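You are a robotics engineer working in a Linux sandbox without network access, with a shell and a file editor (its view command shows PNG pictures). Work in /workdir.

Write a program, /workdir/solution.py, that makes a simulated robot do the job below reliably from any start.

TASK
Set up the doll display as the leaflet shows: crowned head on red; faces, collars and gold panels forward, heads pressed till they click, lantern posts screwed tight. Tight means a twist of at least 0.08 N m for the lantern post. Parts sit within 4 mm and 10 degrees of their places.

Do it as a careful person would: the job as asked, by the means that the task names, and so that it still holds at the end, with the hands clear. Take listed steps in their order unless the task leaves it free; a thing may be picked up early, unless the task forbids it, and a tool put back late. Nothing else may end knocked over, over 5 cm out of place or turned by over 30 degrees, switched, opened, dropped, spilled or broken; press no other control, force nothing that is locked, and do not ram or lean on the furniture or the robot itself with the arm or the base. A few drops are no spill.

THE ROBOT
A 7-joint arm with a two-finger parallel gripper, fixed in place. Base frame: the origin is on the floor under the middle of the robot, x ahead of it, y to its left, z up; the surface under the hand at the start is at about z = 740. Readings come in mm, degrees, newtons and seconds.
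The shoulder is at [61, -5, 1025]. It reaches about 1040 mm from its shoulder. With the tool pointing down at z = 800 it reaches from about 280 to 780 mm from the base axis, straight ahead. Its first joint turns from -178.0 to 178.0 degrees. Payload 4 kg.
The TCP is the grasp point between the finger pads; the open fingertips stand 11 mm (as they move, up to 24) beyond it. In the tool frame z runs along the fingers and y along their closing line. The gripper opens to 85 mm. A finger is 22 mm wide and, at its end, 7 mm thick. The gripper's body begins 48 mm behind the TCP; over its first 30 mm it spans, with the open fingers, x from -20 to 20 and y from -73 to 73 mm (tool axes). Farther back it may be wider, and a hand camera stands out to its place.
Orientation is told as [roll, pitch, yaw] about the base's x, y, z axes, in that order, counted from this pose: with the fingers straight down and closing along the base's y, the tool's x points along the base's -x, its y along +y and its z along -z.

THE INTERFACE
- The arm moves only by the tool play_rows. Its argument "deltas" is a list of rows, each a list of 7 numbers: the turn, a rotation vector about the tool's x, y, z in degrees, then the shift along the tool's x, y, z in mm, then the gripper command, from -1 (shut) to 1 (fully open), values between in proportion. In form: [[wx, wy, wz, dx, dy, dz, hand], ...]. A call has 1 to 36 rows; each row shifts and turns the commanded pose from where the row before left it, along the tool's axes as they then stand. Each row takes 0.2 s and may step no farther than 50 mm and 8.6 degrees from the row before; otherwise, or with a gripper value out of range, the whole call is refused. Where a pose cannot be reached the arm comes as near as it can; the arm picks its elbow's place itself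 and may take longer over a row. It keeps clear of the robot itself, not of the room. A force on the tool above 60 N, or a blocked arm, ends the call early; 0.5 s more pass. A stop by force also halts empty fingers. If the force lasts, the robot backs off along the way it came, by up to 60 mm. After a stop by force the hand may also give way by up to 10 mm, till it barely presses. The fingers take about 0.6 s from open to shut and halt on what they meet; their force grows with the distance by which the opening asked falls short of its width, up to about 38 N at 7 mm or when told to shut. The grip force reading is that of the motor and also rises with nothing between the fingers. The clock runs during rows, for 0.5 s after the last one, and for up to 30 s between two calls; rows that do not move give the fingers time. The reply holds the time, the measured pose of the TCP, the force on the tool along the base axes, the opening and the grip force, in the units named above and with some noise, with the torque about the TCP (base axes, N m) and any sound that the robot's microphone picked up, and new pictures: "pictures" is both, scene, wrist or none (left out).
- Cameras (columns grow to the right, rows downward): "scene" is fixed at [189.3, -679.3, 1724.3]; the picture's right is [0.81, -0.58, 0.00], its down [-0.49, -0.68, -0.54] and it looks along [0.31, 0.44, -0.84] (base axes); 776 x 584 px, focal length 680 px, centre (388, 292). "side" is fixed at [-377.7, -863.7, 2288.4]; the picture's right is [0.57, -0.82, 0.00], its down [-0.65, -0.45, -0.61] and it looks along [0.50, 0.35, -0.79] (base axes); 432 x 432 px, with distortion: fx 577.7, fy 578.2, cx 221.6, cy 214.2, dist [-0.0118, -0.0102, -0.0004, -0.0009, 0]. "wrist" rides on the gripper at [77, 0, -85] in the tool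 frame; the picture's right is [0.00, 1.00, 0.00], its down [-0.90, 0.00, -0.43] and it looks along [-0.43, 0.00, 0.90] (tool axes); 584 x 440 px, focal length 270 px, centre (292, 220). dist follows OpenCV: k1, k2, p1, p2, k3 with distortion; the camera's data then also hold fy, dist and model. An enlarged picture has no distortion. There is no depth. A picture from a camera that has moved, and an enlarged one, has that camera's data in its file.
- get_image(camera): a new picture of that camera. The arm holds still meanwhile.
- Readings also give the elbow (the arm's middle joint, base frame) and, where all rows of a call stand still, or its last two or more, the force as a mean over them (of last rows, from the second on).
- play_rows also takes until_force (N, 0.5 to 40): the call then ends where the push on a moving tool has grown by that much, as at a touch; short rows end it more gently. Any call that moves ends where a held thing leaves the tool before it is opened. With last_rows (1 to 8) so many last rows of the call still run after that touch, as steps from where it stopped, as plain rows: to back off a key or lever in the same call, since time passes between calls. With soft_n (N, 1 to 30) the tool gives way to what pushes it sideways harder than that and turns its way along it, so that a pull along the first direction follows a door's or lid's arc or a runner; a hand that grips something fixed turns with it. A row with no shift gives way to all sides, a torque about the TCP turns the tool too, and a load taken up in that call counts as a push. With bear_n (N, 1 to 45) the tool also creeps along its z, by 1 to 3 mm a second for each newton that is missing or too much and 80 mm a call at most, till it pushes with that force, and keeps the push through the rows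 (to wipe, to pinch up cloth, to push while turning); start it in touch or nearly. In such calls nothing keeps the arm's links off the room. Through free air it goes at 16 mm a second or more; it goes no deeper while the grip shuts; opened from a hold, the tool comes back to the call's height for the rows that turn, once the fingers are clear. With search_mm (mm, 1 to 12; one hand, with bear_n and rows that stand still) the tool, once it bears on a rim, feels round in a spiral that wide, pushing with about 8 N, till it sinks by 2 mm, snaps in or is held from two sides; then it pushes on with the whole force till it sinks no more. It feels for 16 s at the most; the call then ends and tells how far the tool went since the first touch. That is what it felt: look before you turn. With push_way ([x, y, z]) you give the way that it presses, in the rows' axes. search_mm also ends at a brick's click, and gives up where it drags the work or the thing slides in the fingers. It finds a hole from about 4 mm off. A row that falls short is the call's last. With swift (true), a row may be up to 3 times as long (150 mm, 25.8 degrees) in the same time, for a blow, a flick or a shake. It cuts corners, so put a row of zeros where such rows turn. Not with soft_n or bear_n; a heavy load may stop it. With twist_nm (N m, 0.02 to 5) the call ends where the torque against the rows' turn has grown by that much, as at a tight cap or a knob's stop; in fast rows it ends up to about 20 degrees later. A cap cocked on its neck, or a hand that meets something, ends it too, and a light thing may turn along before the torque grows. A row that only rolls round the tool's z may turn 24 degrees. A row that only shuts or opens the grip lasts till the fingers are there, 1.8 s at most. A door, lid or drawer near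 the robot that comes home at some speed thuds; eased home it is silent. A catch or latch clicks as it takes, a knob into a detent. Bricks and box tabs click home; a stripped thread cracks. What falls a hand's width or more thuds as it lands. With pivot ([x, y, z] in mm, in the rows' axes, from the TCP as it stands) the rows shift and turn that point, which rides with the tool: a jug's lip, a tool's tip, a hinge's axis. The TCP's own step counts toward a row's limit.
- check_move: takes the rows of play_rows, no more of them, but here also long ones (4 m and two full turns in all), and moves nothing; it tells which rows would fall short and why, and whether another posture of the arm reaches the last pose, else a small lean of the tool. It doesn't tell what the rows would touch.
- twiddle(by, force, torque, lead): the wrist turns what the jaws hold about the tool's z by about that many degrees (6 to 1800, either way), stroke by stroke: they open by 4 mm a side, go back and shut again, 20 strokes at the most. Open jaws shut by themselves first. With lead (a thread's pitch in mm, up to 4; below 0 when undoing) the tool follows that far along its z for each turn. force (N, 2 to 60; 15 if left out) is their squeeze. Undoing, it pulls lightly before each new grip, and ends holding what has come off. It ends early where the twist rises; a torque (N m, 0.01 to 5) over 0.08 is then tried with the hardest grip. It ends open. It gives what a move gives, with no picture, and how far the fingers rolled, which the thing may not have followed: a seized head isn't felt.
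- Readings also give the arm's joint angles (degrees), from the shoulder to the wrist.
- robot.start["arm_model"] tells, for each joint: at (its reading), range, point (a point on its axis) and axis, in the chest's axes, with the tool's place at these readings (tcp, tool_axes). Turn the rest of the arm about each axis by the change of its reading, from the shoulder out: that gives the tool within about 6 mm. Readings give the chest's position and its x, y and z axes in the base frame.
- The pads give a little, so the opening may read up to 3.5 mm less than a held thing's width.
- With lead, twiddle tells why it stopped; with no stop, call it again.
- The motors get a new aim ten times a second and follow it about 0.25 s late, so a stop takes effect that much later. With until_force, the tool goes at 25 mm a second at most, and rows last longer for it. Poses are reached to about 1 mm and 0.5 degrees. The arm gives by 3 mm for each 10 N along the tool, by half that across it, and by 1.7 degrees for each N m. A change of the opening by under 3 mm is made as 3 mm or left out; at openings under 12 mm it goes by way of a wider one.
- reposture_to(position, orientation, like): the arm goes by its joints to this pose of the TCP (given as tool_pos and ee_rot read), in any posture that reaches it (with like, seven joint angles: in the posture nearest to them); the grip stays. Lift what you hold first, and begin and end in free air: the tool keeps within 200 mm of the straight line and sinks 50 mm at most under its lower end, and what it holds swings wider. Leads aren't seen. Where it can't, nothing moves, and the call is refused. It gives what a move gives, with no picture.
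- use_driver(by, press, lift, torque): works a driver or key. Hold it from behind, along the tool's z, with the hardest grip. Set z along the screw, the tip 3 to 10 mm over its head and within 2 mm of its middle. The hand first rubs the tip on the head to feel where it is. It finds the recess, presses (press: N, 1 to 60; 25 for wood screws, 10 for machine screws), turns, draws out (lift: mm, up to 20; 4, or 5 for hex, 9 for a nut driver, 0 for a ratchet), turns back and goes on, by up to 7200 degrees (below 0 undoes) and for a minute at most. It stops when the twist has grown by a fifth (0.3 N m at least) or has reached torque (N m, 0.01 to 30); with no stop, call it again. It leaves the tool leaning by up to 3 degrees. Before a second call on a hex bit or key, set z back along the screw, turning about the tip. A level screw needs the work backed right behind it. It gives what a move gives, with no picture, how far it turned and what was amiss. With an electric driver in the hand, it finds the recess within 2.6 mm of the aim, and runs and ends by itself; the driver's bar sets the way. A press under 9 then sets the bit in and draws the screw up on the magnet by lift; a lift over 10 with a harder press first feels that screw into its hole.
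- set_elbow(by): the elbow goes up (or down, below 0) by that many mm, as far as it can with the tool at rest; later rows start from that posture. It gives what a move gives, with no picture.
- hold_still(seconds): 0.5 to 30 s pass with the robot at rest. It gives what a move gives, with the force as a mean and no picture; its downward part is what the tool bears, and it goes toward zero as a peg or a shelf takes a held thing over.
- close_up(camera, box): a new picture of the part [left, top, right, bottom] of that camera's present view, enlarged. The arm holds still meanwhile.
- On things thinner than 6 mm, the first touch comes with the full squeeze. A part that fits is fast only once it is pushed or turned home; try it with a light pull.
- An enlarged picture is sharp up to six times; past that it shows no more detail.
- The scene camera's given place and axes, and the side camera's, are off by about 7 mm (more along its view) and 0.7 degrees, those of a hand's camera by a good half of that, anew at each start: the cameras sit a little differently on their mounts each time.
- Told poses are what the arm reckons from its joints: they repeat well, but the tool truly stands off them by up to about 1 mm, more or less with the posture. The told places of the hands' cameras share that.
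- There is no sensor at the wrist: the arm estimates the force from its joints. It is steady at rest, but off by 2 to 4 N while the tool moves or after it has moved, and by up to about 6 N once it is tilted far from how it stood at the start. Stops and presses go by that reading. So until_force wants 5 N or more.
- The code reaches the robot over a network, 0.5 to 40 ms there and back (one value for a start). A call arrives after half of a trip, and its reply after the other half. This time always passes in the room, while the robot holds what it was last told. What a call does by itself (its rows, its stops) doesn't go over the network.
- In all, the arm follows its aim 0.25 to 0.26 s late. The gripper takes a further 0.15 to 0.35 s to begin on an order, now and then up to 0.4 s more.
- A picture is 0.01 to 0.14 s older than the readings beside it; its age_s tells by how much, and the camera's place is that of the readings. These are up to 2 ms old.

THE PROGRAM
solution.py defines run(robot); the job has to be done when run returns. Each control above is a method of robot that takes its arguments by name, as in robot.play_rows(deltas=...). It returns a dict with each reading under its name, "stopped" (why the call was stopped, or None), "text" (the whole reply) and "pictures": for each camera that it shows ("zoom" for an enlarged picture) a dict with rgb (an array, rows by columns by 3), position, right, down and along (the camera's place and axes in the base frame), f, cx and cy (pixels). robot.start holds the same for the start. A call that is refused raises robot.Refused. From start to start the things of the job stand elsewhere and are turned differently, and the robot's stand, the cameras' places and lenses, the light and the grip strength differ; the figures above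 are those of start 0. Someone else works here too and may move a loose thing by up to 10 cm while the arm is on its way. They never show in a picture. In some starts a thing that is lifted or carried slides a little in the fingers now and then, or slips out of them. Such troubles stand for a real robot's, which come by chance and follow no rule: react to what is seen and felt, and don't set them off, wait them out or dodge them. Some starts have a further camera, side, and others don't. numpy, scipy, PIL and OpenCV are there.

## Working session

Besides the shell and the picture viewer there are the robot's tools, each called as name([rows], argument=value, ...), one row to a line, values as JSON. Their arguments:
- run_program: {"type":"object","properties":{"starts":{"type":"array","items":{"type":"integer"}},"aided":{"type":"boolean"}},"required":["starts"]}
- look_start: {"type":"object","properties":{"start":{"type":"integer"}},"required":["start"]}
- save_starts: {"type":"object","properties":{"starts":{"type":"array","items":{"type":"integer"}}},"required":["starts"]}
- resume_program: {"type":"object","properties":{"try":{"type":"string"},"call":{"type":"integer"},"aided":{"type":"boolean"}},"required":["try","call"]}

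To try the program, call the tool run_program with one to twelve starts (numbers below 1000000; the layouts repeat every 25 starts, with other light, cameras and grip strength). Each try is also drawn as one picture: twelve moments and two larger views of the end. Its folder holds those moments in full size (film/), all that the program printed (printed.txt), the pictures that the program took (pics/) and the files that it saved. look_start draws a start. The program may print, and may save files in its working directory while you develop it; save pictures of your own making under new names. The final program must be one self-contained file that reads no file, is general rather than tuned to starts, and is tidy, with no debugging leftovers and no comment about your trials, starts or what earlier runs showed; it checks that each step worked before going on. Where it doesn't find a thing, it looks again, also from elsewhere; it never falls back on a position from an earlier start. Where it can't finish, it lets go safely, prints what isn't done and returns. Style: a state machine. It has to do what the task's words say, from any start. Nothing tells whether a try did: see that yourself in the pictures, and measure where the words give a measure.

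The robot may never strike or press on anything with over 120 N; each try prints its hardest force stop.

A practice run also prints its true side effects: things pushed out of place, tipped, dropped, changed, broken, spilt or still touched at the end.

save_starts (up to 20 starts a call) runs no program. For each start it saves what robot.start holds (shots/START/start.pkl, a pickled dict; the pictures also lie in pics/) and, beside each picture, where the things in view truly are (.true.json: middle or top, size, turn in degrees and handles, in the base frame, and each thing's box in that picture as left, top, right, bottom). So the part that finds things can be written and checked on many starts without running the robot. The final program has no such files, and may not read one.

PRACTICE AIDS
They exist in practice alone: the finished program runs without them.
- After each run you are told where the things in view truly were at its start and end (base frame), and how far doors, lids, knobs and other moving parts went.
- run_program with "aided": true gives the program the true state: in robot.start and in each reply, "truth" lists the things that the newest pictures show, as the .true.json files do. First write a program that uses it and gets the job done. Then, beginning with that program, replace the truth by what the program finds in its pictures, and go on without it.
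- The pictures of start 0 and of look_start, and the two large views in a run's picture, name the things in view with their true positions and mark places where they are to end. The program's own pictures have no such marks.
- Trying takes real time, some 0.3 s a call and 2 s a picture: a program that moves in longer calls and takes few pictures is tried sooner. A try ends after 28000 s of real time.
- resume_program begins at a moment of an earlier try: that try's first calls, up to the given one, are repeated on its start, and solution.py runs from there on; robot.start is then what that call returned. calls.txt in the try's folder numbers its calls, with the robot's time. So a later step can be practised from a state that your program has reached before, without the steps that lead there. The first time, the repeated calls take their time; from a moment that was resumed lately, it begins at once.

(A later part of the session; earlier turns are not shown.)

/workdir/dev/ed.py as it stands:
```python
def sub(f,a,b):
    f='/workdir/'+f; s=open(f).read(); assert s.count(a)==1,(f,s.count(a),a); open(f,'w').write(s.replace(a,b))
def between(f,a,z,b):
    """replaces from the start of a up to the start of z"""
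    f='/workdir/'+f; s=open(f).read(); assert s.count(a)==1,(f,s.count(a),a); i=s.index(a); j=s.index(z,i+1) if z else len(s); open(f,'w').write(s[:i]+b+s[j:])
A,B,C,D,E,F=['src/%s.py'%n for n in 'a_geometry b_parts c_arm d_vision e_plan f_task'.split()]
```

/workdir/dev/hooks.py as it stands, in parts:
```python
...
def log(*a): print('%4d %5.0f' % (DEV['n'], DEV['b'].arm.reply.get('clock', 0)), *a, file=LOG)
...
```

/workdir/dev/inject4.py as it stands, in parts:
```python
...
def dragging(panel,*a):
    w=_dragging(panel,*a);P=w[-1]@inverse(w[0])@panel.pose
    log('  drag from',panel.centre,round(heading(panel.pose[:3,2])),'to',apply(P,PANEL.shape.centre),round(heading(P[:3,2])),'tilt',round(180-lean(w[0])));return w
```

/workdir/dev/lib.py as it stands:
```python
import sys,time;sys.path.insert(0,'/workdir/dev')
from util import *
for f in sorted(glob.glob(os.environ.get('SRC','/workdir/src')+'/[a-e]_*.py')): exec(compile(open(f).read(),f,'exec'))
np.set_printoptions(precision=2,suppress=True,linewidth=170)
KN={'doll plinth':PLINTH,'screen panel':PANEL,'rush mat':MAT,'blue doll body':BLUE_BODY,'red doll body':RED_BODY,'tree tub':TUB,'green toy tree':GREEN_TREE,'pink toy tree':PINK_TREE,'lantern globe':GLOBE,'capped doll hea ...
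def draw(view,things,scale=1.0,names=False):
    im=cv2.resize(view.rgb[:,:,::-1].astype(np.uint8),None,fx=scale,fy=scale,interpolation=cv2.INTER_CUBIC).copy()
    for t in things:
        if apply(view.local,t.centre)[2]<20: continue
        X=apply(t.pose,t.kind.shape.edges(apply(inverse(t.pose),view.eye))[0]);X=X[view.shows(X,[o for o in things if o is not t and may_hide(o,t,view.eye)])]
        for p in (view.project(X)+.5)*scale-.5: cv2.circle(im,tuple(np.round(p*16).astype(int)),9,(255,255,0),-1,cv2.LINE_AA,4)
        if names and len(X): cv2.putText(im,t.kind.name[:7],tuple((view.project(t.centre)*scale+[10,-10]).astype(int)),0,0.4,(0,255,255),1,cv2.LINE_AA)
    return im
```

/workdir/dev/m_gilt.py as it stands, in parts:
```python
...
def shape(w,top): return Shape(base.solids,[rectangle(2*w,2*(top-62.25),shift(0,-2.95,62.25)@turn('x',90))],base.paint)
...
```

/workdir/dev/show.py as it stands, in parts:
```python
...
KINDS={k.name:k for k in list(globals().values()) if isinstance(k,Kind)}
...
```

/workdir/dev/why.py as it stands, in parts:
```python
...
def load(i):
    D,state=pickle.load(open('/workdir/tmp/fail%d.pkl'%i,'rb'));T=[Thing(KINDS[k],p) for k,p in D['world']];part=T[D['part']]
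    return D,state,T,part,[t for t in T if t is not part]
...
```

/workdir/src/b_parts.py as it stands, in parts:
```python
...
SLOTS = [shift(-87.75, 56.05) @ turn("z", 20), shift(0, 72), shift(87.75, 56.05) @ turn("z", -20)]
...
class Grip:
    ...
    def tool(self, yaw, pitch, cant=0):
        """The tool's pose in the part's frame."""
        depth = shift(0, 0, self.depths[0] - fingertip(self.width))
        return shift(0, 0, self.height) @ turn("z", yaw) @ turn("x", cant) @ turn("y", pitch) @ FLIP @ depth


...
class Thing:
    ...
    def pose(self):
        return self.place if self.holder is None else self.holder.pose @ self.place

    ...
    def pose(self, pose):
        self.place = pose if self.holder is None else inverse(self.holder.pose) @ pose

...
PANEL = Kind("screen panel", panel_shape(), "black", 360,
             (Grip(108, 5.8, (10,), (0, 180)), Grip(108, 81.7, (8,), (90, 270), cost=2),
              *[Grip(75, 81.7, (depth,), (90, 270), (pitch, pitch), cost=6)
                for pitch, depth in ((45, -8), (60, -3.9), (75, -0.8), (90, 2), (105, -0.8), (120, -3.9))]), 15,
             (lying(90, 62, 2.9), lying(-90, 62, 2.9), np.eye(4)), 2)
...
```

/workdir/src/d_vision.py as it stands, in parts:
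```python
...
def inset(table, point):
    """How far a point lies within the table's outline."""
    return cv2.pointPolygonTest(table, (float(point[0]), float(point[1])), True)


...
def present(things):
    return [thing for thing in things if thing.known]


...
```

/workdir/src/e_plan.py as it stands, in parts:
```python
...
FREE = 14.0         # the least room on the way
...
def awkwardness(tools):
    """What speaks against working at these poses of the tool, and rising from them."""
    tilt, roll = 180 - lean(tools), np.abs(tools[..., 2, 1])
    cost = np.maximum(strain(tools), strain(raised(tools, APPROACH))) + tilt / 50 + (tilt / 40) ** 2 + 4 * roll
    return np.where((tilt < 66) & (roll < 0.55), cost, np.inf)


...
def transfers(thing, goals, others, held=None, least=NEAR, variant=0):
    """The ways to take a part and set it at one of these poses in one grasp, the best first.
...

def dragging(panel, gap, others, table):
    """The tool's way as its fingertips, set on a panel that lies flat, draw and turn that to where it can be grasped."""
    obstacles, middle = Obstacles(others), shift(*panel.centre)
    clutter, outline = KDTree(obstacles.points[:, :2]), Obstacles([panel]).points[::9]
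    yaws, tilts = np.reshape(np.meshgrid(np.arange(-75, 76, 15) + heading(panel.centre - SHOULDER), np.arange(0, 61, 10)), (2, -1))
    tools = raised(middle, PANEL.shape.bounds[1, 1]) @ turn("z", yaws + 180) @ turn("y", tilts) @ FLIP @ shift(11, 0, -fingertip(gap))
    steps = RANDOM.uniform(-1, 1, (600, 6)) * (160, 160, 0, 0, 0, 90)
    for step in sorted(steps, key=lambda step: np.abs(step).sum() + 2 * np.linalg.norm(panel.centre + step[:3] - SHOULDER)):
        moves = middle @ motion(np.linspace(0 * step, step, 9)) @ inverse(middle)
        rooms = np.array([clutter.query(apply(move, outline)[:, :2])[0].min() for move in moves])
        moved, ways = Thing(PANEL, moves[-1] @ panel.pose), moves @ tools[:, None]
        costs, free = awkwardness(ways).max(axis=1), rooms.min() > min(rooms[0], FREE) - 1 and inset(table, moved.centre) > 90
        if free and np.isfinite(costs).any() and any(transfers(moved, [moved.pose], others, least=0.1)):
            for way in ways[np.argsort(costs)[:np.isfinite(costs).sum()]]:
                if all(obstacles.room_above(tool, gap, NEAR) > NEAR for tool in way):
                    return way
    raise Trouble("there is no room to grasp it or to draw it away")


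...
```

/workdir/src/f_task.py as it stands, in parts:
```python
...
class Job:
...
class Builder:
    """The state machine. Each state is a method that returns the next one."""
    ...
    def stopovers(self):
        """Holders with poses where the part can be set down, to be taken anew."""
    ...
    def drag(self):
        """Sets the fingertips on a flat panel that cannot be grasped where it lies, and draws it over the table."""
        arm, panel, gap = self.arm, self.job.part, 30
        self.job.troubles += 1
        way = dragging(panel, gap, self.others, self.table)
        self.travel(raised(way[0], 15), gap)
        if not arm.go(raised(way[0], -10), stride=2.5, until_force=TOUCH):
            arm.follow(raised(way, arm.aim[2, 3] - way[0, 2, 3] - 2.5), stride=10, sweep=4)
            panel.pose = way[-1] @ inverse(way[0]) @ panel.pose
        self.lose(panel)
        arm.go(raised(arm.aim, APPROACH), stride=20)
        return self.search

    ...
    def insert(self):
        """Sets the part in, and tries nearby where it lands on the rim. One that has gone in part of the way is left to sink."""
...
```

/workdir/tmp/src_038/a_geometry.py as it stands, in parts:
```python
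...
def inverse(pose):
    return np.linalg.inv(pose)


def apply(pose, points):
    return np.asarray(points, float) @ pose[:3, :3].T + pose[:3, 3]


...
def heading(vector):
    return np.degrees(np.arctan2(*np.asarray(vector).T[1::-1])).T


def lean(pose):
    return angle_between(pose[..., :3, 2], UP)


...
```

```bash
cd /workdir; sed -n '/^  75 /,/^  82 /p;/^ 293 /,/^ 302 /p' runs/040_start538/log.txt | cut -c1-170; for r in 527 532; do echo; grep -v "^ *[0-9]* *[0-9]*     " runs/040_start$r/log.txt | grep -v fit_slotted | cut -c1-170 | sed -n '/INJECT drop screen\|INJECT drop \[/,$p' | head -22; done
```

```text
  75   131   fit_held screen panel q=0.93 view [75] moved [ 0.9 -3.2  3.2  2.6  0.1 -0.7]
  75   131 == insert screen panel
  76   131     play_ 14.0 [ 0.1 -0.9  3.8 -0.   0.1  0. ] F [0.1, -2.6, 0.7] Tz 0.02 gap 81.9 q3 -8.6   
  78   135     play_ 7.0 [-0.2  0.1 -0.4 -0.1 -0.1  0. ] F [0.5, -2.1, 3.3] Tz 0.11 gap 81.9 q3 -8.8   
  78   136 == release screen panel
  79   136     play_   F [2.4, -1.6, -1.5] Tz 0.14 gap 85.1 q3 -8.9   
  80   139 == plan screen panel
  80   139   plan plinth w 5.8 gaps (27.8, 27.8) cost 4.1 tilt 37 38 cpu 0.0
  80   139 == approach screen panel
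  82   145 == search screen panel
 293   485   fit_held screen panel q=0.89 view [293] moved [-0.4 -0.5  0.6  0.2 -0.   0. ]
 293   485 == insert screen panel
 294   485     play_ 14.0 [-0.3  0.9  1.9  0.2 -0.2  0.5] F [-0.4, -0.6, 1.4] Tz -0.04 gap 81.9 q3 14.3   
 296   488     play_ 7.0 [ 0.5 -0.4 -0.5  0.   0.1 -0.3] F [-0.6, -0.4, 5.5] Tz -0.14 gap 81.9 q3 14.1   
 296   489 == release screen panel
 297   489     play_   F [-0.8, -0.4, 1.1] Tz -0.08 gap 85.1 q3 14.2   
 298   492 == plan screen panel
 298   492   plan plinth w 5.8 gaps (27.8, 27.8) cost 3.9 tilt 38 37 cpu 0.0
 298   492 == approach screen panel
 300   499     set_e   F [0.6, -0.9, -1.8] Tz 0.04 gap 27.5 q3 -17.6 [  32   70  -18   24  -15   66 -121]  
 302   500   pinpoint screen panel q=0.09 view [302] moved [ 1.7  0.  -0.   0.  -0.   8.4]

 123   190   INJECT drop [ 514.6  235.4 1023.5]
 125   196   !! Trouble('it slipped out of the fingers') 
 125   196 == recover screen panel
 126   197 == search screen panel
 142   215   found screen panel [589.6 222.2 791.1] lean 90 hd -2 askew [136, 139, 142]
 142   215   pinpoint screen panel q=0.55 view [136, 139, 142] moved [ 0.   0.1 -0.1 -0.1 -0.1 -0. ]
 142   215   lost [] askew ['screen panel'] cpu 7.3 mount [-6.1  1.1 -8.7  0.2  0.2  0.7]
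 142   215 == choose 
 142   215 == plan screen panel
 142   215   !! Trouble('there is no room to grasp it') 
 142   215 == recover screen panel
 142   215 == search screen panel
 157   237   found screen panel [589.7 222.3 791.1] lean 90 hd 179 askew [151, 154, 157]
 157   237   pinpoint screen panel q=0.54 view [151, 154, 157] moved [ 0. -0.  0. -0. -0.  0.]
 157   237   lost [] askew ['screen panel'] cpu 8.6 mount [-6.1  1.1 -8.7  0.2  0.2  0.7]
 157   237 == choose 
 157   237 == plan screen panel
 157   237   !! Trouble('there is no room to grasp it') 
 157   237 == recover screen panel
 157   237 == search screen panel
 172   259   found screen panel [590.2 222.  791. ] lean 90 hd 179 askew [166, 169, 172]
 172   259   pinpoint screen panel q=0.53 view [166, 169, 172] moved [ 0.1  0.1 -0.5 -0.1 -0.1 -0.2]

 138   233   INJECT drop [582.8 288.7 924. ]
 140   240   !! Trouble('it slipped out of the fingers') 
 140   240 == recover screen panel
 141   241 == search screen panel
 157   262   found screen panel [655.1 232.6 791.4] lean 153 hd 94 askew [151, 154, 157]
 157   262   pinpoint screen panel q=0.59 view [151, 154, 157] moved [ 0.1  0.1 -0.2  0.3 -0.1 -0.1]
 157   262   lost [] askew ['screen panel'] cpu 7.7 mount [-2.3 -1.  -4.1 -0.3 -0.1 -0.1]
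 157   262 == choose 
 157   262 == plan screen panel
 157   262   plan pluck Grip(height=np.float64(68.08593750000011), width=np.float64(81.75145258648313), depths=(np.float64(2.5),), yaws=(), pitches=(0, 135), cants=(0,), 
 157   262 == approach screen panel
 160   270   fit screen panel q=0.0 view [160] moved [ 0.  0.  0.  0. -0. -0.]
 160   270 == search screen panel
 246   383   lost ['screen panel'] askew [] cpu 33.0 mount [-2.3 -1.  -4.1 -0.3 -0.1 -0.1]
 246   383 == choose 
 246   383   !! Trouble('it or the plinth was not found') 
 246   383 == recover screen panel
 246   383 == search screen panel
 279   428   found screen panel [653.6 232.3 789.4] lean 154 hd 96 askew [273, 276, 279]
 279   428   pinpoint screen panel q=0.6 view [273, 276, 279] moved [ 0.1 -0.   0.  -0.5 -0.2  0.2]
 279   428   lost [] askew ['screen panel'] cpu 11.8 mount [-2.3 -1.  -4.1 -0.3 -0.1 -0.1]
 279   428 == choose 
```

```bash
cd /workdir; for r in 531 528; do echo; grep -v "^ *[0-9]* *[0-9]*     " runs/040_start$r/log.txt | grep -v fit_slotted | cut -c1-150 | sed -n '/INJECT drop screen\|INJECT drop \[/,$p' | grep -v "== \(choose\|plan\)" | head -24; done
```

```text
 123   194   INJECT drop [ 566.1  133.8 1035. ]
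 125   199   !! Trouble('it slipped out of the fingers') 
 125   199 == recover screen panel
 126   200 == search screen panel
 133   208   found screen panel [546.   14.2 757.2] lean 103 hd -92 askew [129, 131, 133]
 142   221   found screen panel [545.7  14.2 757. ] lean 103 hd -92 askew [136, 139, 142]
 142   221   pinpoint screen panel q=0.84 view [136, 139, 142] moved [-0.  -0.  -0.1  0.   0.1  0. ]
 142   221   lost [] askew ['screen panel'] cpu 8.1 mount [-0.1 -1.4  1.9  0.3  0.4 -0. ]
 142   221   plan pluck Grip(height=np.float64(36.96093750000003), width=np.float64(81.70000000000002), depths=(np.float64(9.0),), yaws=(), pitches=(0
 142   221 == approach screen panel
 144   228 == search screen panel
 228   332   lost ['capped head'] askew ['screen panel'] cpu 24.9 mount [-0.1 -1.4  1.9  0.3  0.4 -0. ]
 228   332   plan rack w 81.7 gaps (85.0, 85.0) cost 15.0 tilt 43 60 cpu 0.0
 228   332 == approach screen panel
 231   340   fit screen panel q=0.81 view [231] moved [-0.1  0.1 -0.2  0.2  0.1  0. ]
 231   340 == grip screen panel
 235   345   !! Trouble('it slipped out of the fingers') 
 235   345 == recover screen panel
 236   346 == search screen panel
 243   355   found screen panel [548.8  10.1 756.8] lean 103 hd -84 askew [239, 241, 243]
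 280   402   found screen panel [549.1  10.2 756.7] lean 103 hd -84 askew [273, 276, 280]
 280   402   pinpoint screen panel q=0.83 view [273, 276, 280] moved [-0.1  0.  -0.1  0.  -0.1 -0. ]
 332   470   lost ['capped head'] askew ['screen panel'] cpu 34.5 mount [-0.1 -1.4  1.9  0.3  0.4 -0. ]
 332   470   plan rack w 81.7 gaps (85.0, 85.0) cost 14.1 tilt 43 60 cpu 0.0

 123   226   INJECT drop [513.4 359.1 987.6]
 125   232   !! Trouble('it slipped out of the fingers') 
 125   232 == recover screen panel
 126   233 == search screen panel
 133   241   found screen panel [603.  305.4 766.4] lean 88 hd 113 askew [129, 131, 133]
 142   252   found screen panel [603.1 305.3 765.8] lean 92 hd -67 askew [136, 139, 142]
 142   252   pinpoint screen panel q=0.83 view [136, 139, 142] moved [ -49.1  114.2    5.2   -6.4    5.4 -179.8]
 142   252   lost [] askew ['screen panel'] cpu 9.3 mount [-1.3  2.3  7.4  0.2  0.1 -0.1]
 142   252   plan table w 81.7 gaps (85.0, 85.0) cost 12.9 tilt 47 45 cpu 0.1
 142   252 == approach screen panel
 145   261   fit screen panel q=0.79 view [145] moved [ 0.1  0.3 -0.5 -0.2 -0.  -0.1]
 145   261 == grip screen panel
 150   268 == carry screen panel
 154   275   fit_held screen panel q=0.66 view [154] moved [-0.8 -0.1  0.9 -0.2  0.5  0.2]
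 154   275 == insert screen panel
 157   278 == release screen panel
 159   281   plan plinth w 5.8 gaps (27.8, 27.8) cost 1.1 tilt 15 15 cpu 0.0
 159   281 == approach screen panel
 162   289 == search screen panel
 169   297   found screen panel [ 835.6 -120.1  743. ] lean 90 hd 120  [165, 167, 169]
 178   306   found screen panel [ 835.3 -120.   742.9] lean 90 hd 120  [172, 175, 178]
 178   306   pinpoint screen panel q=0.79 view [172, 175, 178] moved [-0.   0.   0.2  0.1  0.1 -0. ]
 178   306   lost [] askew [] cpu 5.8 mount [-1.3  2.3  7.4  0.2  0.1 -0.1]
 178   306   INJECT drag
```

```bash
cd /workdir/dev; cat > /tmp/t.py <<'EOF'
import sys; sys.path.insert(0,'/workdir/dev')
from show import *
for run,n in (('040_start538',72),('040_start538',289),('040_start528',150),('039_start502',None)):
    d='/workdir/runs/%s/v/'%run
    for f in sorted(os.listdir(d)):
        if f.startswith('state'):
            S=pickle.load(open(d+f,'rb'))
            if S['state']=='carry' and S['goal'] and S['goal'][1] is None and lean(S['goal'][0])<5:
                g=S['goal'][0];tool=g@S['transfer'][1]
                print(run,f,'goal',g[:3,3],'front',g[:2,1]*-1,'tool z',tool[:3,2],'tool',tool[:3,3])
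EOF
python /tmp/t.py | sort -u; grep -l "plan table w 81" ../runs/03[2-9]*/log.txt | while read f; do echo $f; grep -A14 "plan table w 81" $f | grep "plan \(table\|plinth\|rack\) \|== search\|== grip" | cut -c1-80 | tr -s ' ' | tr '\n' ';' | cut -c1-600; echo; done | tail -40
```

```text
039_start502 state0180.pkl goal [ 380. -500.  740.] front [0.87 0.5 ] tool z [ 0. -0. -1.] tool [ 380.24 -500.41  863.5 ]
039_start502 state0308.pkl goal [ 580. -420.  740.] front [-0.87 -0.5 ] tool z [ 0.77  0.44 -0.46] tool [ 567.23 -427.3   823.26]
040_start528 state0150.pkl goal [800. -60. 740.] front [-0.5   0.87] tool z [ 0.35 -0.61 -0.71] tool [792.78 -47.49 829.44]
040_start528 state0222.pkl goal [ 40. 780. 740.] front [ 0.87 -0.5 ] tool z [-0.75  0.43 -0.5 ] tool [ 52.24 772.93 823.16]
040_start538 state0072.pkl goal [620. 600. 740.] front [0. 1.] tool z [ 0.06  0.6  -0.8 ] tool [619.75 597.83 809.75]
040_start538 state0149.pkl goal [480. 640. 740.] front [ 1. -0.] tool z [ 0.87 -0.   -0.5 ] tool [465.86 640.   823.16]
040_start538 state0289.pkl goal [640. 600. 740.] front [ 1. -0.] tool z [ 0.87 -0.   -0.5 ] tool [625.86 600.   823.16]
../runs/032_start300/log.txt
 712 1139 plan table w 81.7 gaps (85.0, 85.0) cost 5.1 tilt 0 0 cpu 1.4; 715 1147 == grip screen panel; 727 1163 plan table w 81.7 gaps (85.0, 85.0) cost 4.4 tilt 0 0 cpu 0.3; 730 1164 == grip screen panel; 742 1177 plan table w 81.7 gaps (85.0, 85.0) cost 4.4 tilt 0 0 cpu 0.3; 745 1178 == grip screen panel; 757 1190 plan table w 81.7 gaps (85.0, 85.0) cost 4.4 tilt 0 0 cpu 0.3; 760 1191 == grip screen panel; 772 1204 plan table w 81.7 gaps (85.0, 85.0) cost 4.4 tilt 0 0 cpu 0.3; 775 1205 == grip screen panel; 787 1217 plan table w 81.7 gaps (85.0, 85.0) cost 4.4 tilt 0 0 cpu 0.3; 790 1218 == 

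../runs/032_start309/log.txt
 664 1021 plan table w 81.7 gaps (85.0, 85.0) cost 4.5 tilt 1 0 cpu 0.6; 668 1030 == grip screen panel; 682 1049 plan table w 81.7 gaps (85.0, 85.0) cost 4.4 tilt 0 0 cpu 0.3; 685 1050 == grip screen panel; 697 1063 plan table w 81.7 gaps (85.0, 85.0) cost 4.4 tilt 0 0 cpu 0.3; 700 1065 == grip screen panel; 712 1078 plan table w 81.7 gaps (85.0, 85.0) cost 4.4 tilt 0 0 cpu 0.3; 715 1080 == grip screen panel; 722 1090 == search screen panel; 729 1097 plan table w 81.7 gaps (85.0, 85.0) cost 3.9 tilt 1 0 cpu 0.3; 732 1102 == grip screen panel; 745 1117 plan table w 81.7 gaps (85.0, 85.0) cost 4

../runs/032_start323/log.txt
 766 1146 plan table w 81.7 gaps (85.0, 85.0) cost 3.6 tilt 15 46 cpu 0.1; 775 1164 plan plinth w 5.8 gaps (27.8, 27.8) cost 0.1 tilt 0 0 cpu 0.0; 778 1170 == search screen panel; 785 1178 plan table w 81.7 gaps (85.0, 85.0) cost 4.5 tilt 0 0 cpu 0.5; 788 1184 == grip screen panel; 801 1200 plan table w 81.7 gaps (85.0, 85.0) cost 4.4 tilt 0 0 cpu 0.3; 804 1201 == grip screen panel; 810 1210 == search screen panel; 816 1215 plan table w 81.7 gaps (85.0, 85.0) cost 4.6 tilt 1 0 cpu 0.3; 819 1220 == grip screen panel; 825 1228 == search screen panel; 832 1235 plan table w 81.7 gaps (85.0, 85.0) 

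../runs/034_start375/log.txt
 212 360 plan table w 81.7 gaps (85.0, 85.0) cost 12.3 tilt 30 60 cpu 0.1; 216 368 == grip screen panel;

../runs/035_start390/log.txt
 124 199 plan table w 81.7 gaps (85.0, 85.0) cost 18.2 tilt 30 60 cpu 0.1; 127 207 == grip screen panel; 242 398 plan table w 81.7 gaps (85.0, 85.0) cost 11.4 tilt 7 15 cpu 0.4; 245 404 == grip screen panel; 257 422 plan table w 81.7 gaps (85.0, 85.0) cost 14.3 tilt 45 45 cpu 0.2; 260 423 == grip screen panel; 290 467 plan table w 81.7 gaps (85.0, 85.0) cost 12.9 tilt 41 45 cpu 0.2; 293 474 == grip screen panel; 308 497 plan table w 81.7 gaps (85.0, 85.0) cost 15.1 tilt 32 60 cpu 0.2; 312 503 plan table w 81.7 gaps (85.0, 85.0) cost 13.7 tilt 31 60 cpu 0.2; 315 505 == grip screen panel;

../runs/035_start396/log.txt
 120 180 plan table w 81.7 gaps (85.0, 85.0) cost 12.0 tilt 33 45 cpu 0.1; 124 190 == grip screen panel; 187 289 plan table w 81.7 gaps (85.0, 85.0) cost 9.3 tilt 3 0 cpu 0.7; 190 297 == grip screen panel; 202 313 plan table w 81.7 gaps (85.0, 85.0) cost 14.2 tilt 45 45 cpu 0.2; 206 318 == grip screen panel; 253 392 plan table w 81.7 gaps (85.0, 85.0) cost 15.2 tilt 45 45 cpu 0.2; 257 400 == grip screen panel; 288 444 plan table w 81.7 gaps (85.0, 85.0) cost 15.0 tilt 45 45 cpu 0.2; 292 452 == grip screen panel;

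../runs/037_start450/log.txt
 530 762 plan table w 81.7 gaps (85.0, 85.0) cost 11.4 tilt 22 15 cpu 0.3; 533 769 == grip screen panel; 541 782 == search screen panel; 558 803 plan table w 81.7 gaps (85.0, 85.0) cost 11.5 tilt 0 0 cpu 0.3; 561 810 == grip screen panel; 573 822 plan table w 81.7 gaps (85.0, 85.0) cost 14.9 tilt 30 60 cpu 0.2; 576 824 == grip screen panel;

../runs/037_start471/log.txt
 91 144 plan table w 81.7 gaps (85.0, 85.0) cost 13.1 tilt 3 15 cpu 0.3; 94 152 == grip screen panel; 108 174 plan table w 81.7 gaps (85.0, 85.0) cost 14.3 tilt 30 60 cpu 0.2; 112 178 == grip screen panel; 172 265 plan table w 81.7 gaps (85.0, 85.0) cost 9.7 tilt 0 0 cpu 0.3; 175 270 == grip screen panel; 187 289 plan table w 81.7 gaps (85.0, 85.0) cost 14.1 tilt 45 45 cpu 0.2; 191 294 == grip screen panel;

../runs/038_start238/log.txt
 688 1096 plan table w 81.7 gaps (85.0, 85.0) cost 15.4 tilt 60 30 cpu 0.2; 693 1112 == search screen panel;

../runs/039_start502/log.txt
 308 426 plan table w 81.7 gaps (85.0, 85.0) cost 5.2 tilt 64 63 cpu 0.0; 317 443 plan plinth w 5.8 gaps (27.8, 27.8) cost -0.1 tilt 0 0 cpu 0.0; 325 456 plan table w 81.7 gaps (85.0, 85.0) cost 11.0 tilt 0 0 cpu 0.7; 329 460 == grip screen panel;

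../runs/039_start515/log.txt
 54 87 plan table w 81.7 gaps (85.0, 85.0) cost 5.0 tilt 8 7 cpu 0.1; 57 89 == search screen panel; 63 94 plan plinth w 81.7 gaps (85.0, 85.0) cost 5.9 tilt 23 23 cpu 0.0; 66 97 == grip screen panel; 152 225 plan table w 81.7 gaps (85.0, 85.0) cost 10.8 tilt 12 0 cpu 0.4; 154 233 == search screen panel; 169 249 plan table w 81.7 gaps (85.0, 85.0) cost 10.8 tilt 12 0 cpu 0.4; 172 255 == grip screen panel; 206 310 plan table w 81.7 gaps (85.0, 85.0) cost 13.9 tilt 30 60 cpu 0.1; 209 316 == grip screen panel;

../runs/039_start521/log.txt
 270 371 plan table w 81.7 gaps (85.0, 85.0) cost 13.5 tilt 15 15 cpu 0.4; 273 375 == grip screen panel; 287 396 plan table w 81.7 gaps (85.0, 85.0) cost 13.2 tilt 30 60 cpu 0.1; 290 404 == grip screen panel; 378 544 plan table w 81.7 gaps (85.0, 85.0) cost 9.9 tilt 0 0 cpu 0.3; 381 551 == grip screen panel; 600 873 plan table w 81.7 gaps (85.0, 85.0) cost 11.8 tilt 0 0 cpu 0.3; 603 880 == grip screen panel; 616 898 plan table w 81.7 gaps (85.0, 85.0) cost 14.2 tilt 45 45 cpu 0.1; 620 904 == grip screen panel; 651 948 plan table w 81.7 gaps (85.0, 85.0) cost 13.7 tilt 15 15 cpu 0.4; 655 955 ==
```

```bash
cd /workdir/dev; grep -n "fit_slotted" ../runs/040_start532/log.txt | sed -n '20,22p' | cut -c1-100; python show.py 040_start532 3 0.9 144 146 148 151 154 157
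```

```text
132: 148   249   fit_slotted screen panel q=0.01 view [144, 146, 148] moved [-0.7  0.4 -0.1  0.3  0.
133: 148   249   fit_slotted screen panel q=0.03 view [144, 146, 148] moved [  1.4   0.1 124.5 178.8
134: 148   249   fit_slotted screen panel q=0.04 view [144, 146, 148] moved [ 1.2  1.8 -0.9  6.6 -1.
```

View /tmp/s.png

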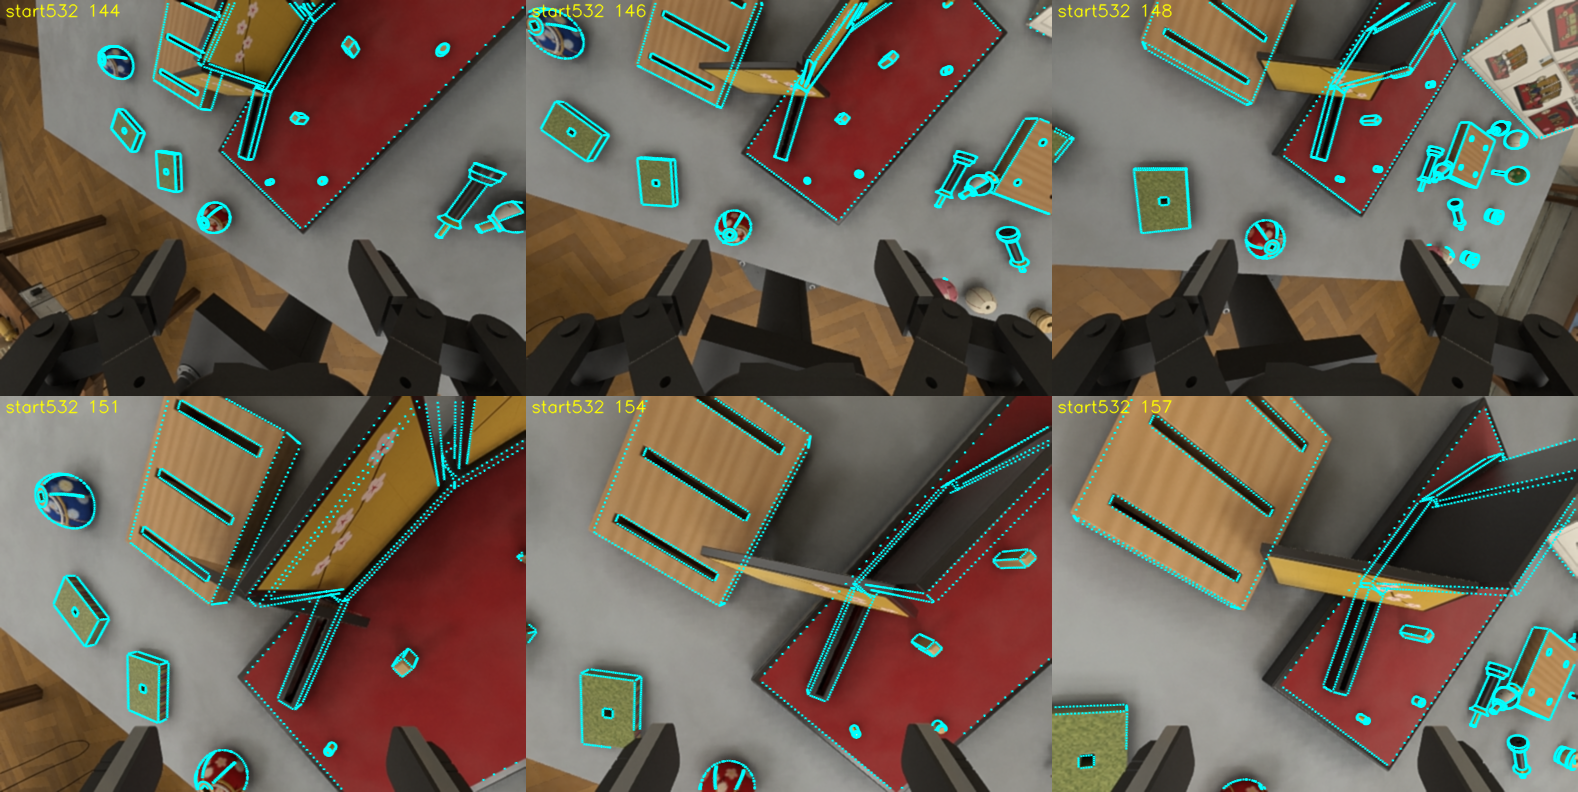

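```bash
cd /workdir; sed -n 1,287p src/e_plan.py
```

```text
# ---------------------------------------------------------------------------- planning

NEAR = 1.5          # the least room between the fingers and anything else, at a part
FREE = 14.0         # the least room on the way
AMPLE = 35.0        # the room beyond which more makes no difference
CRUISE = 80.0       # the height above the table at which the fingers clear any loose part
APPROACH = 55.0     # the height from which a part is approached, and to which the hand withdraws
SLACK = 11.0        # how far the fingers open between two strokes of screwing
HOVER = 16.0        # how far above its holder a part is looked at
SWAY = np.array([10, 10, 7, 4, 5, 1.4])        # about how many mm the hand moves for a degree of each joint


class Obstacles:
    """The table and the surfaces of things."""

    def __init__(self, things):
        clouds = [apply(thing.pose, thing.kind.shape.surface(4.0)[0]) for thing in things]
        points = np.vstack([np.empty((0, 3))] + clouds).astype(np.float32)
        self.points = points[np.argsort(points[:, 2])]
        self.x, self.y, self.z = self.points.T.copy()

    def room(self, pose, boxes):
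        """The distance between boxes at a pose and the nearest obstacle, up to AMPLE."""
        low, high = extent(pose, boxes) + [[-AMPLE], [AMPLE]]
        level = slice(np.searchsorted(self.z, np.float32(low[2])), None)
        x, y = self.x[level], self.y[level]
        x, y, z = apply(inverse(pose), self.points[level][(x > low[0]) & (x < high[0]) & (y > low[1]) & (y < high[1])]).T
        y, room = np.abs(y), AMPLE + min(0, low[2] - TABLE_Z)
        for (x0, y0, z0), (x1, y1, z1) in boxes if len(x) else ():
            across = y - y1 if y0 <= 0 else np.maximum(y0 - y, y - y1)
            distance = np.maximum(np.maximum(np.maximum(x0 - x, x - x1), np.maximum(z0 - z, z - z1)), across)
            room = distance.min(initial=room)
        return room

    def arm_room(self, pose, gap):
        """The room for the hand and, if it is low, for the forearm."""
        room = self.room(pose, hand_boxes(gap))
        return room if lean(pose) > 145 or room < 0 else min(room, self.room(forearm_pose(posture(pose)), FOREARM_BOX))

    def room_above(self, pose, gap, least):
        """The least room for the hand as it rises from a pose."""
        boxes, room = hand_boxes(gap), np.inf
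        for rise in np.linspace(0, APPROACH, 6):
            room = min(room, self.room(raised(pose, rise), boxes))
            if room < least:
                break
        return room


def extent(pose, boxes):
    """The low and the high corner of the space that boxes at a pose take up."""
    spans = boxes.copy()
    spans[:, 0, 1] = -boxes[:, 1, 1]
    middle, half = apply(pose, spans.mean(axis=1)), (spans[:, 1] - spans[:, 0]) / 2 @ np.abs(pose[:3, :3].T)
    return np.array([(middle - half).min(axis=0), (middle + half).max(axis=0)])


class Roadmap:
    """Finds free ways for the hand, with these fingers' gap and this load: a part with its pose in the tool's frame."""

    def __init__(self, obstacles, gap, load=None):
        self.obstacles, self.gap, self.load = obstacles, gap, load
        self.postures, self.rooms, self.places, self.legs = [], [], [], {}

    def room(self, pose):
        room = self.obstacles.arm_room(pose, self.gap)
        return min(room, self.obstacles.room(pose @ self.load.pose, self.load.kind.shape.bounds[None])) if self.load else room

    def add(self, pose, least):
        """Makes a pose a stop of the map, if it is in reach and has so much room."""
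        room = self.room(pose)
        if least is not None and (room < least or np.isinf(strain(pose))):
            return False
        self.postures.append(posture(pose))
        self.rooms.append(room)
        self.places.append([*pose[:2, 3], extent(pose, hand_boxes(self.gap))[0, 2] - TABLE_Z])
        return True

    def leg(self, first, second):
        """The poses from one stop to another, a row apart and closer where there is little room, with the least room.
        The room may fall short of FREE only near a stop where it does."""
        a, b = self.postures[first], self.postures[second]
        coarse = [tool_pose(q) for q in np.linspace(a, b, 5)]
        steps = np.array([difference(p, q) for p, q in zip(coarse, coarse[1:])])
        length = 4.2 * np.linalg.norm(steps.reshape(-1, 2, 3) * [[1], [5.7]], axis=-1).max() + 1e-6
        poses, gone, rooms = [], 0.0, [self.rooms[first]]
        while gone < length:
            stride = np.clip(4 + 1.2 * rooms[-1], 8, 46)
            gone += (length - gone) / np.ceil((length - gone) / stride) + 1e-9
            poses.append(tool_pose(a + (b - a) * gone / length))
            rooms.append(self.room(poses[-1]))
            if rooms[-1] < min(FREE, self.rooms[first] - 1 + gone / 15, self.rooms[second] - 1 + (length - gone) / 15):
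                return None, 0
        return poses, min(rooms)

    def shortest(self, first, last):
        """The best way through the stops, whose legs are checked only as they come up. Low and tight legs count longer."""
        places = np.array(self.places)
        aside, lowness = cdist(places[:, :2], places[:, :2]), np.maximum(CRUISE - places[:, 2], 0) / 20
        lengths = cdist(self.postures * SWAY, self.postures * SWAY) + 5 + np.maximum(aside - 15, 0) * np.add.outer(lowness, lowness)

        def charge(pair):
            poses, room = self.legs[pair]
            lengths[pair] = lengths[pair] + (aside[pair] + 1) * max(FREE - room, 0) if poses else np.inf

        for pair in self.legs:
            charge(pair)
        for _ in range(150):
            before, stops = dijkstra(lengths, indices=first, return_predecessors=True)[1], [last]
            if before[last] < 0:
                break
            while stops[0] != first:
                stops.insert(0, before[stops[0]])
            fresh = [pair for pair in zip(stops, stops[1:]) if pair not in self.legs]
            if not fresh:
                return [pose for pair in zip(stops, stops[1:]) for pose in self.legs[pair][0]]
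            for pair in fresh:
                self.legs[pair] = self.leg(*pair)
                charge(pair)
        return None

    def route(self, start, end):
        """Tries with stops straight above both ends and with the arm drawn in; then adds stops at random."""
        for pose in (start, end):
            self.add(pose, None)
        for pose, room in zip((start, end), self.rooms):
            for height in (15, 35, 60, 90, 130, 180):
                if not self.add(raised(pose, height), min(room - 1, NEAR)):
                    break
            q = self.postures[-1] if height > 15 else posture(pose)
            for share in (0.15, 0.4, 1.0):
                self.add(tool_pose(q + share * (np.array([q[0], 10, 80, 0, 90, q[5]]) - q)), FREE)
        for _ in range(12):
            if path := self.shortest(0, 1):
                return path
            for _ in range(30):
                near = RANDOM.integers(len(self.postures)) if RANDOM.random() < 0.6 else RANDOM.integers(2)
                pose = tool_pose(self.postures[near] + RANDOM.normal(size=6) / SWAY * RANDOM.choice([15, 40, 100]))
                if lean(pose) > 105:
                    self.add(pose, min(FREE, self.rooms[near] + 2))
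        raise Trouble("there is no free way")


def viewpoints(target, distance, spin=0.0, tilts=(10, 20, 30, 40, 0), rolls=(0,)):
    """Poses within reach from which the camera sees a point, above the fingers."""
    for tilt, roll in itertools.product(tilts, rolls):
        tool = turn("z", heading(target - SHOULDER)) @ turn("x", roll) @ tool_at((0, 0, 0), 180, tilt) @ turn("z", spin)
        tool = shift(*target - apply(tool @ CAMERA, distance * unit(np.array([0, -0.3, 1.0])))) @ tool
        if np.isfinite(strain(tool)) and lean(tool) > 115:
            yield tool


def three_sides(target, distance):
    """Three choices of viewpoints that see a point from well apart."""
    return [viewpoints(target, distance, rolls=rolls) for rolls in ((28, 18), (0,), (-28, -18))]


def front_views(thing, distance, spins):
    """Viewpoints of a thing. Those come first that look down on it at a slant and from its front; a panel's back will do too."""
    poses = np.array([pose for spin in spins for pose in viewpoints(thing.centre, distance, spin, range(-20, 56, 8), range(-50, 51, 10))])
    rays = (inverse(thing.pose) @ poses @ CAMERA)[:, :3, 3] - thing.kind.shape.centre
    aside = np.abs(bearing(rays[:, 0], rays[:, 1]))
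    cost = np.abs(angle_between(rays, UP) - 42) + 0.25 * aside + 40 * np.sin(np.radians(aside)) * (thing.kind is PANEL)
    return poses[np.argsort(cost + 2 * strain(poses) + np.abs(posture(poses)[:, 5]) / 30)]


def survey_poses(offset=0.0):
    """An outer and an inner sweep, which show all of the table that the arm reaches."""
    bearings, poses = np.arange(-70, 81, 30) + offset, []
    for radius, distance, tilt, sweep in ((730, 440, 25, bearings), (450, 420, 10, bearings[::-1])):
        for angle in sweep:
            poses += viewpoints(apply(shift(*SHOULDER[:2]) @ turn("z", angle), (radius, 0, TABLE_Z)), distance, tilts=[tilt])
    return poses


@dataclass
class Transfer:
    grip: Grip
    grasp: np.ndarray  # the tool's pose in the part's frame
    goal: np.ndarray
    gaps: tuple        # the fingers' openings before the part is taken and after it is set down
    cost: float


def grasps(kind, pose):
    """The ways to grasp a part at this pose: their grips, the tool's poses in the part's frame, and their costs."""
    up, grips, tools, costs = pose[2, :3], [], [], []
    level = heading(up) if np.hypot(up[0], up[1]) > 0.1 else 0.0
    for grip in kind.grips:
        pitches = [pitch for pitch in np.arange(-135, 136, 7.5) if grip.pitches[0] <= abs(pitch) <= grip.pitches[1]]
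        yaw, pitch, cant = np.reshape(np.meshgrid(grip.yaws or level + np.arange(0, 360, 7.5), pitches, grip.cants), (3, -1))
        grips += [grip] * len(yaw)
        tools.append(grip.tool(yaw, pitch, cant))
        costs.append(grip.cost + np.abs(cant) / 15)
    return np.array(grips), np.vstack(tools), np.concatenate(costs)


def awkwardness(tools):
    """What speaks against working at these poses of the tool, and rising from them."""
    tilt, roll = 180 - lean(tools), np.abs(tools[..., 2, 1])
    cost = np.maximum(strain(tools), strain(raised(tools, APPROACH))) + tilt / 50 + (tilt / 40) ** 2 + 4 * roll
    return np.where((tilt < 66) & (roll < 0.55), cost, np.inf)


def stance(thing, tool, width, obstacles, least):
    """The best opening of the fingers round a part, and the room that they have then."""
    options, room = [(-np.inf, 0.0)], obstacles.arm_room(tool, width)
    if room >= least:
        own = Obstacles([thing])
        for gap in sorted({min(width + slack, FULL_GAP) for slack in (7, 13, 22)}):
            within = own.room_above(tool, gap, least)
            if within >= least:
                options.append((min(room, within, obstacles.room_above(tool, gap, least) + 0.01 * within), gap))
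    return max(options)[::-1]


def transfers(thing, goals, others, held=None, least=NEAR, variant=0):
    """The ways to take a part and set it at one of these poses in one grasp, the best first.
    held is the grip of a part that is in the hand already. Each variant above 0 favours another heading of the hand."""
    kind, obstacles, goals, stances, found = thing.kind, Obstacles(others), np.array(goals), {}, []
    if held:
        grips, tools, costs = np.array([held]), inverse(thing.place)[None], np.zeros(1)
    else:
        grips, tools, costs = grasps(kind, thing.pose)
        favoured = 1.5 * (variant > 0) * turn("z", 137 * variant)[:3, 0]
        costs = costs + awkwardness(thing.pose @ tools) - (thing.pose @ tools)[:, :3, 0] @ favoured
        grips, tools, costs = (column[np.isfinite(costs)] for column in (grips, tools, costs))
    costs = costs[:, None] + awkwardness(goals @ tools[:, None])

    def stance_at(pose, grasp, width):
        key = width, (pose @ grasp + 0.001).round(1).tobytes()
        if key not in stances:
            stances[key] = stance(Thing(kind, pose), pose @ grasp, width, obstacles, least)
        return stances[key]

    blocked = np.zeros(len(grips), bool)
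    for k, n in zip(*np.unravel_index(np.argsort(costs, axis=None)[:np.isfinite(costs).sum()], costs.shape)):
        while found and found[-1].cost < costs[k, n] + 0.5:
            yield found.pop()
        grip, usable = grips[k], False
        for rank, depth in enumerate(() if blocked[k] else grip.depths[:1 if held else None]):
            grasp = tools[k] @ shift(0, 0, depth - grip.depths[0])
            before = (0, AMPLE) if held else stance_at(thing.pose, grasp, grip.width)
            usable |= before[1] >= least
            if before[1] >= least and (after := stance_at(goals[n], grasp, grip.width))[1] >= least:
                cost = costs[k, n] + 0.3 * rank + sum(2 / max(room, 0.5) - 0.18 for _, room in (before, after))
                found.append(Transfer(grip, grasp, goals[n], (before[0] or after[0], after[0]), cost))
                found.sort(key=lambda transfer: -transfer.cost)
        blocked[k] = not usable
    yield from reversed(found)


def pinches(thing):
    """The middles and the spans of pairs of spots on a part that face away from each other."""
    points, normals, _, _ = thing.kind.shape.surface(2.0 if thing.kind.shape.radius < 40 else 4.0)
    first, second = np.nonzero(normals @ normals.T < -0.96)
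    facing = np.sum(unit(points[first] - points[second]) * normals[first], axis=1) > 0.99
    ends = apply(thing.pose, points[[first[facing], second[facing]]])
    middles, spans = ends.mean(axis=0), ends[0] - ends[1]
    _, distinct = np.unique(np.c_[(middles - thing.centre) / 7, 6 * unit(spans)].round(), axis=0, return_index=True)
    distinct = distinct[(np.abs(unit(spans[distinct])[:, 2]) < 0.75) & (np.linalg.norm(spans[distinct], axis=1) < FULL_GAP - 2)]
    return [(middles[k], spans[k]) for k in RANDOM.permutation(distinct)[:700]]


def plucking(thing, others):
    """A way just to take a part from where it lies; if possible, one in which it can be turned as it usually stands."""
    pitches, depths = np.reshape(np.meshgrid(np.arange(-60, 61, 12), (9, 5, 2.5)), (2, -1))
    obstacles, own, axis, options, found = Obstacles(others), Obstacles([thing]), thing.pose[:3, 2], [], []
    for middle, span in pinches(thing):
        width, level = np.linalg.norm(span), turn("z", heading(span) - 90) @ turn("x", 90 - angle_between(span, UP))
        tools = shift(*middle) @ level @ turn("y", pitches) @ FLIP @ motion(np.outer(depths - fingertip(width), np.eye(6)[2]))
        tilts = np.abs(angle_between(-tools[:, :3, 2], axis) - lean(thing.kind.rests[0]))
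        costs = np.maximum(strain(tools), strain(raised(tools, APPROACH))) + (180 - lean(tools)) / 30 + 6 / depths
        costs += np.maximum(tilts - 50, 0) / 6 + 2 * abs(unit(span) @ axis) + np.linalg.norm(middle - thing.centre) / 12 + 15 / width
        options += zip(costs, itertools.repeat(width), depths, tools)
    for cost, width, depth, tool in sorted(options, key=lambda option: option[0]):
        if len(found) < 12 and np.isfinite(cost) and own.room(tool, hand_boxes(width + 3)) > 0:
            gap, room = stance(thing, tool, width, obstacles, 0.1)
            if room > 0:
                grasp = inverse(thing.pose) @ tool
                grip = Grip(apply(grasp, (0, 0, fingertip(width) - depth))[2], width, (depth,))
                found.append(Transfer(grip, grasp, None, (gap, gap), cost + 2 / max(room, 0.5)))
    return min(found, key=lambda transfer: transfer.cost, default=None)
```

```bash
cd /workdir; python - <<'EOF'
import sys; sys.path.insert(0,'dev')
from ed import *
between(E,'''        moved, ways = Thing(PANEL, moves[-1] @ panel.pose)''','''            for way in ways[np.argsort''','''        stops, ways = [Thing(PANEL, move @ panel.pose) for move in moves[[-1, 4]]], moves @ tools[:, None]
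        costs, free = awkwardness(ways).max(axis=1), rooms.min() > min(rooms[0], FREE) - 1 and inset(table, stops[0].centre) > 90
        if free and np.isfinite(costs).any() and all(any(transfers(stop, [stop.pose], others, least=0.1)) for stop in stops):
''')
sub(E,'''draw and turn that to where it can be grasped."""''','''draw and turn that to where it can be grasped,
    even if it follows only half-way."""''')
EOF
cat > /tmp/t.py <<'EOF'
import sys; sys.path.insert(0,'/workdir/dev')
from show import *
for run,ns in (('040_start538',(101,121,183,203,223,244,325)),('040_start528',(178,))):
  W,table=pickle.load(open('/workdir/runs/%s/v/end.pkl'%run,'rb'))
  for n in ns:
    S=pickle.load(open('/workdir/runs/%s/v/state%04d.pkl'%(run,n),'rb'))
    T=[Thing(KINDS[k],p) for k,p,h in S['world']]
    for t,(k,p,h) in zip(T,S['world']): t.holder=None if h is None else T[h]
    p=[t for t in T if t.kind is PANEL and t.holder is None][0];t0=time.process_time()
    try:
        w=dragging(p,30,[t for t in present(T) if t is not p],table);P=w[-1]@inverse(w[0])@p.pose
        print(run,n,p.centre,round(heading(p.pose[:3,2])),'to',apply(P,PANEL.shape.centre),round(heading(P[:3,2])),'cpu %.1f'%(time.process_time()-t0))
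    except Trouble as e: print(run,n,e,time.process_time()-t0)
EOF
cd dev; python /tmp/t.py
```

```text
040_start538 101 [620.09 666.97 742.58] 90 to [485.55 540.85 742.58] 91 cpu 0.1
040_start538 121 [462.21 510.27 742.62] 72 to [441.86 468.48 742.62] 81 cpu 0.2
040_start538 183 [478.24 538.97 742.51] -2 to [448.35 498.42 742.51] -14 cpu 0.2
040_start538 203 [471.73 507.99 742.88] 8 to [464.09 497.8  742.88] 37 cpu 0.2
040_start538 223 [467.54 510.05 742.56] 10 to [453.55 506.83 742.56] 17 cpu 0.3
040_start538 244 [466.47 517.55 743.  ] 6 to [455.98 510.82 743.  ] 4 cpu 0.2
040_start538 325 [555.77 579.55 742.64] -2 to [472.18 513.65 742.64] -5 cpu 0.1
040_start528 178 [ 835.29 -119.93  742.96] -60 to [ 696.6  -111.34  742.96] -74 cpu 0.1
```

```bash
cd /workdir; python - <<'EOF'
import sys; sys.path.insert(0,'dev')
from ed import *
sub(E,'def dragging(panel, gap, others, table):','def dragging(panel, gap, goals, others, table):')
sub(E,'''draw and turn that to where it can be grasped,
    even if it follows only half-way."""''','''draw and turn that
    to where it can be taken to one of the goals, even if it lags a little."""''')
sub(E,'moves[[-1, 4]]','moves[[-1, 6]]')
sub(E,'all(any(transfers(stop, [stop.pose], others, least=0.1)) for stop in stops)','all(any(transfers(stop, goals, others, least=0.1)) for stop in stops)')
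sub(F,'''        way = dragging(panel, gap, self.others, self.table)
''','''        upright = [pose for _, poses in self.stopovers() for pose in poses if lean(pose) < 5]
        way = dragging(panel, gap, upright, self.others, self.table)
''')
EOF
cat > /tmp/t.py <<'EOF'
import sys; sys.path.insert(0,'/workdir/dev')
from show import *
import glob,re
for run in sorted(os.path.basename(d) for d in glob.glob('/workdir/runs/0[34][09]_start5*')):
  ns=[int(l.split()[0]) for l in open('/workdir/runs/%s/log.txt'%run) if '== drag' in l]
  W,table=pickle.load(open('/workdir/runs/%s/v/end.pkl'%run,'rb'))
  for n in ns:
    try: S=pickle.load(open('/workdir/runs/%s/v/state%04d.pkl'%(run,n),'rb'))
    except: continue
    T=[Thing(KINDS[k],p) for k,p,h in S['world']]
    for t,(k,p,h) in zip(T,S['world']): t.holder=None if h is None else T[h]
    p=[t for t in T if t.kind is PANEL and t.holder is None][0];t0=time.process_time()
    b=Builder.__new__(Builder);b.fixtures,b.parts=T[:4],T[4:];b.plinth,b.rack,b.block=T[:3];b.job=Job(PANEL,SLOTS[0],p);b.table=table;b.arm=None
    b.arm=object()
    up=[pose for _, poses in b.stopovers() for pose in poses if lean(pose) < 5]
    try:
        w=dragging(p,30,up,b.others,table);P=w[-1]@inverse(w[0])@p.pose
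        print(run,n,len(up),p.centre,round(heading(p.pose[:3,2])),'to',apply(P,PANEL.shape.centre),round(heading(P[:3,2])),'cpu %.1f'%(time.process_time()-t0))
    except Trouble as e: print(run,n,p.centre,round(heading(p.pose[:3,2])),e,time.process_time()-t0)
EOF
cd dev; python /tmp/t.py
```

```text
Traceback (most recent call last):
  File "/tmp/t.py", line 13, in <module>
    b=Builder.__new__(Builder);b.fixtures,b.parts=T[:4],T[4:];b.plinth,b.rack,b.block=T[:3];b.job=Job(PANEL,SLOTS[0],p);b.table=table;b.arm=None
      ^^^^^^^
NameError: name 'Builder' is not defined
```

```bash
cd /workdir/dev; sed -i "s|^import glob,re|import glob,re\nexec(open('/workdir/src/f_task.py').read())|" /tmp/t.py; cp /tmp/t.py t_drag.py; timeout 550 python t_drag.py
```

```text
039_start502 205 30 [ 309.39 -520.11  743.49] -150 to [ 389.96 -423.74  743.49] -125 cpu 0.9
039_start506 189 30 [ 591.19 -438.03  743.04] 90 to [ 461.68 -422.66  743.04] 73 cpu 0.3
039_start513 216 [860.74 113.17 742.35] -5 there is no room to grasp it or to draw it away 9.574546615000001
039_start513 236 [806.12 101.26 742.63] -5 there is no room to grasp it or to draw it away 7.394431276000001
039_start513 255 [806.06 101.08 742.22] -5 there is no room to grasp it or to draw it away 7.092178578999999
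039_start513 276 [806.47 101.25 742.  ] -5 there is no room to grasp it or to draw it away 7.2551496690000015
039_start521 250 26 [612.48 539.82 743.41] 0 to [559.8  503.05 743.41] -83 cpu 1.5
040_start528 178 30 [ 835.29 -119.93  742.96] -60 to [ 688.4  -107.44  742.96] -103 cpu 0.2
040_start538 101 26 [620.09 666.97 742.58] 90 to [480.27 524.22 742.58] 171 cpu 1.0
040_start538 121 26 [462.21 510.27 742.62] 72 to [443.02 482.52 742.62] 160 cpu 0.6
040_start538 183 26 [478.24 538.97 742.51] -2 to [448.64 505.38 742.51] -57 cpu 0.6
040_start538 203 26 [471.73 507.99 742.88] 8 to [439.3  520.79 742.88] -40 cpu 0.6
040_start538 223 26 [467.54 510.05 742.56] 10 to [455.98 550.15 742.56] -44 cpu 0.7
040_start538 244 26 [466.47 517.55 743.  ] 6 to [440.98 501.73 743.  ] -36 cpu 0.5
040_start538 325 26 [555.77 579.55 742.64] -2 to [446.76 506.83 742.64] -37 cpu 0.3
040_start539 176 30 [ 404.19 -618.88  742.87] -121 to [ 436.03 -473.04  742.87] -120 cpu 0.2
040_start546 142 28 [638.44 470.4  742.86] -91 to [561.74 462.17 742.86] -81 cpu 0.3
040_start546 354 30 [ 588.53 -560.77  743.03] 0 to [ 471.09 -412.23  743.03] 25 cpu 0.2
040_start549 292 30 [571.28 477.46 742.64] -90 to [488.67 358.14 742.64] -86 cpu 0.2
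```

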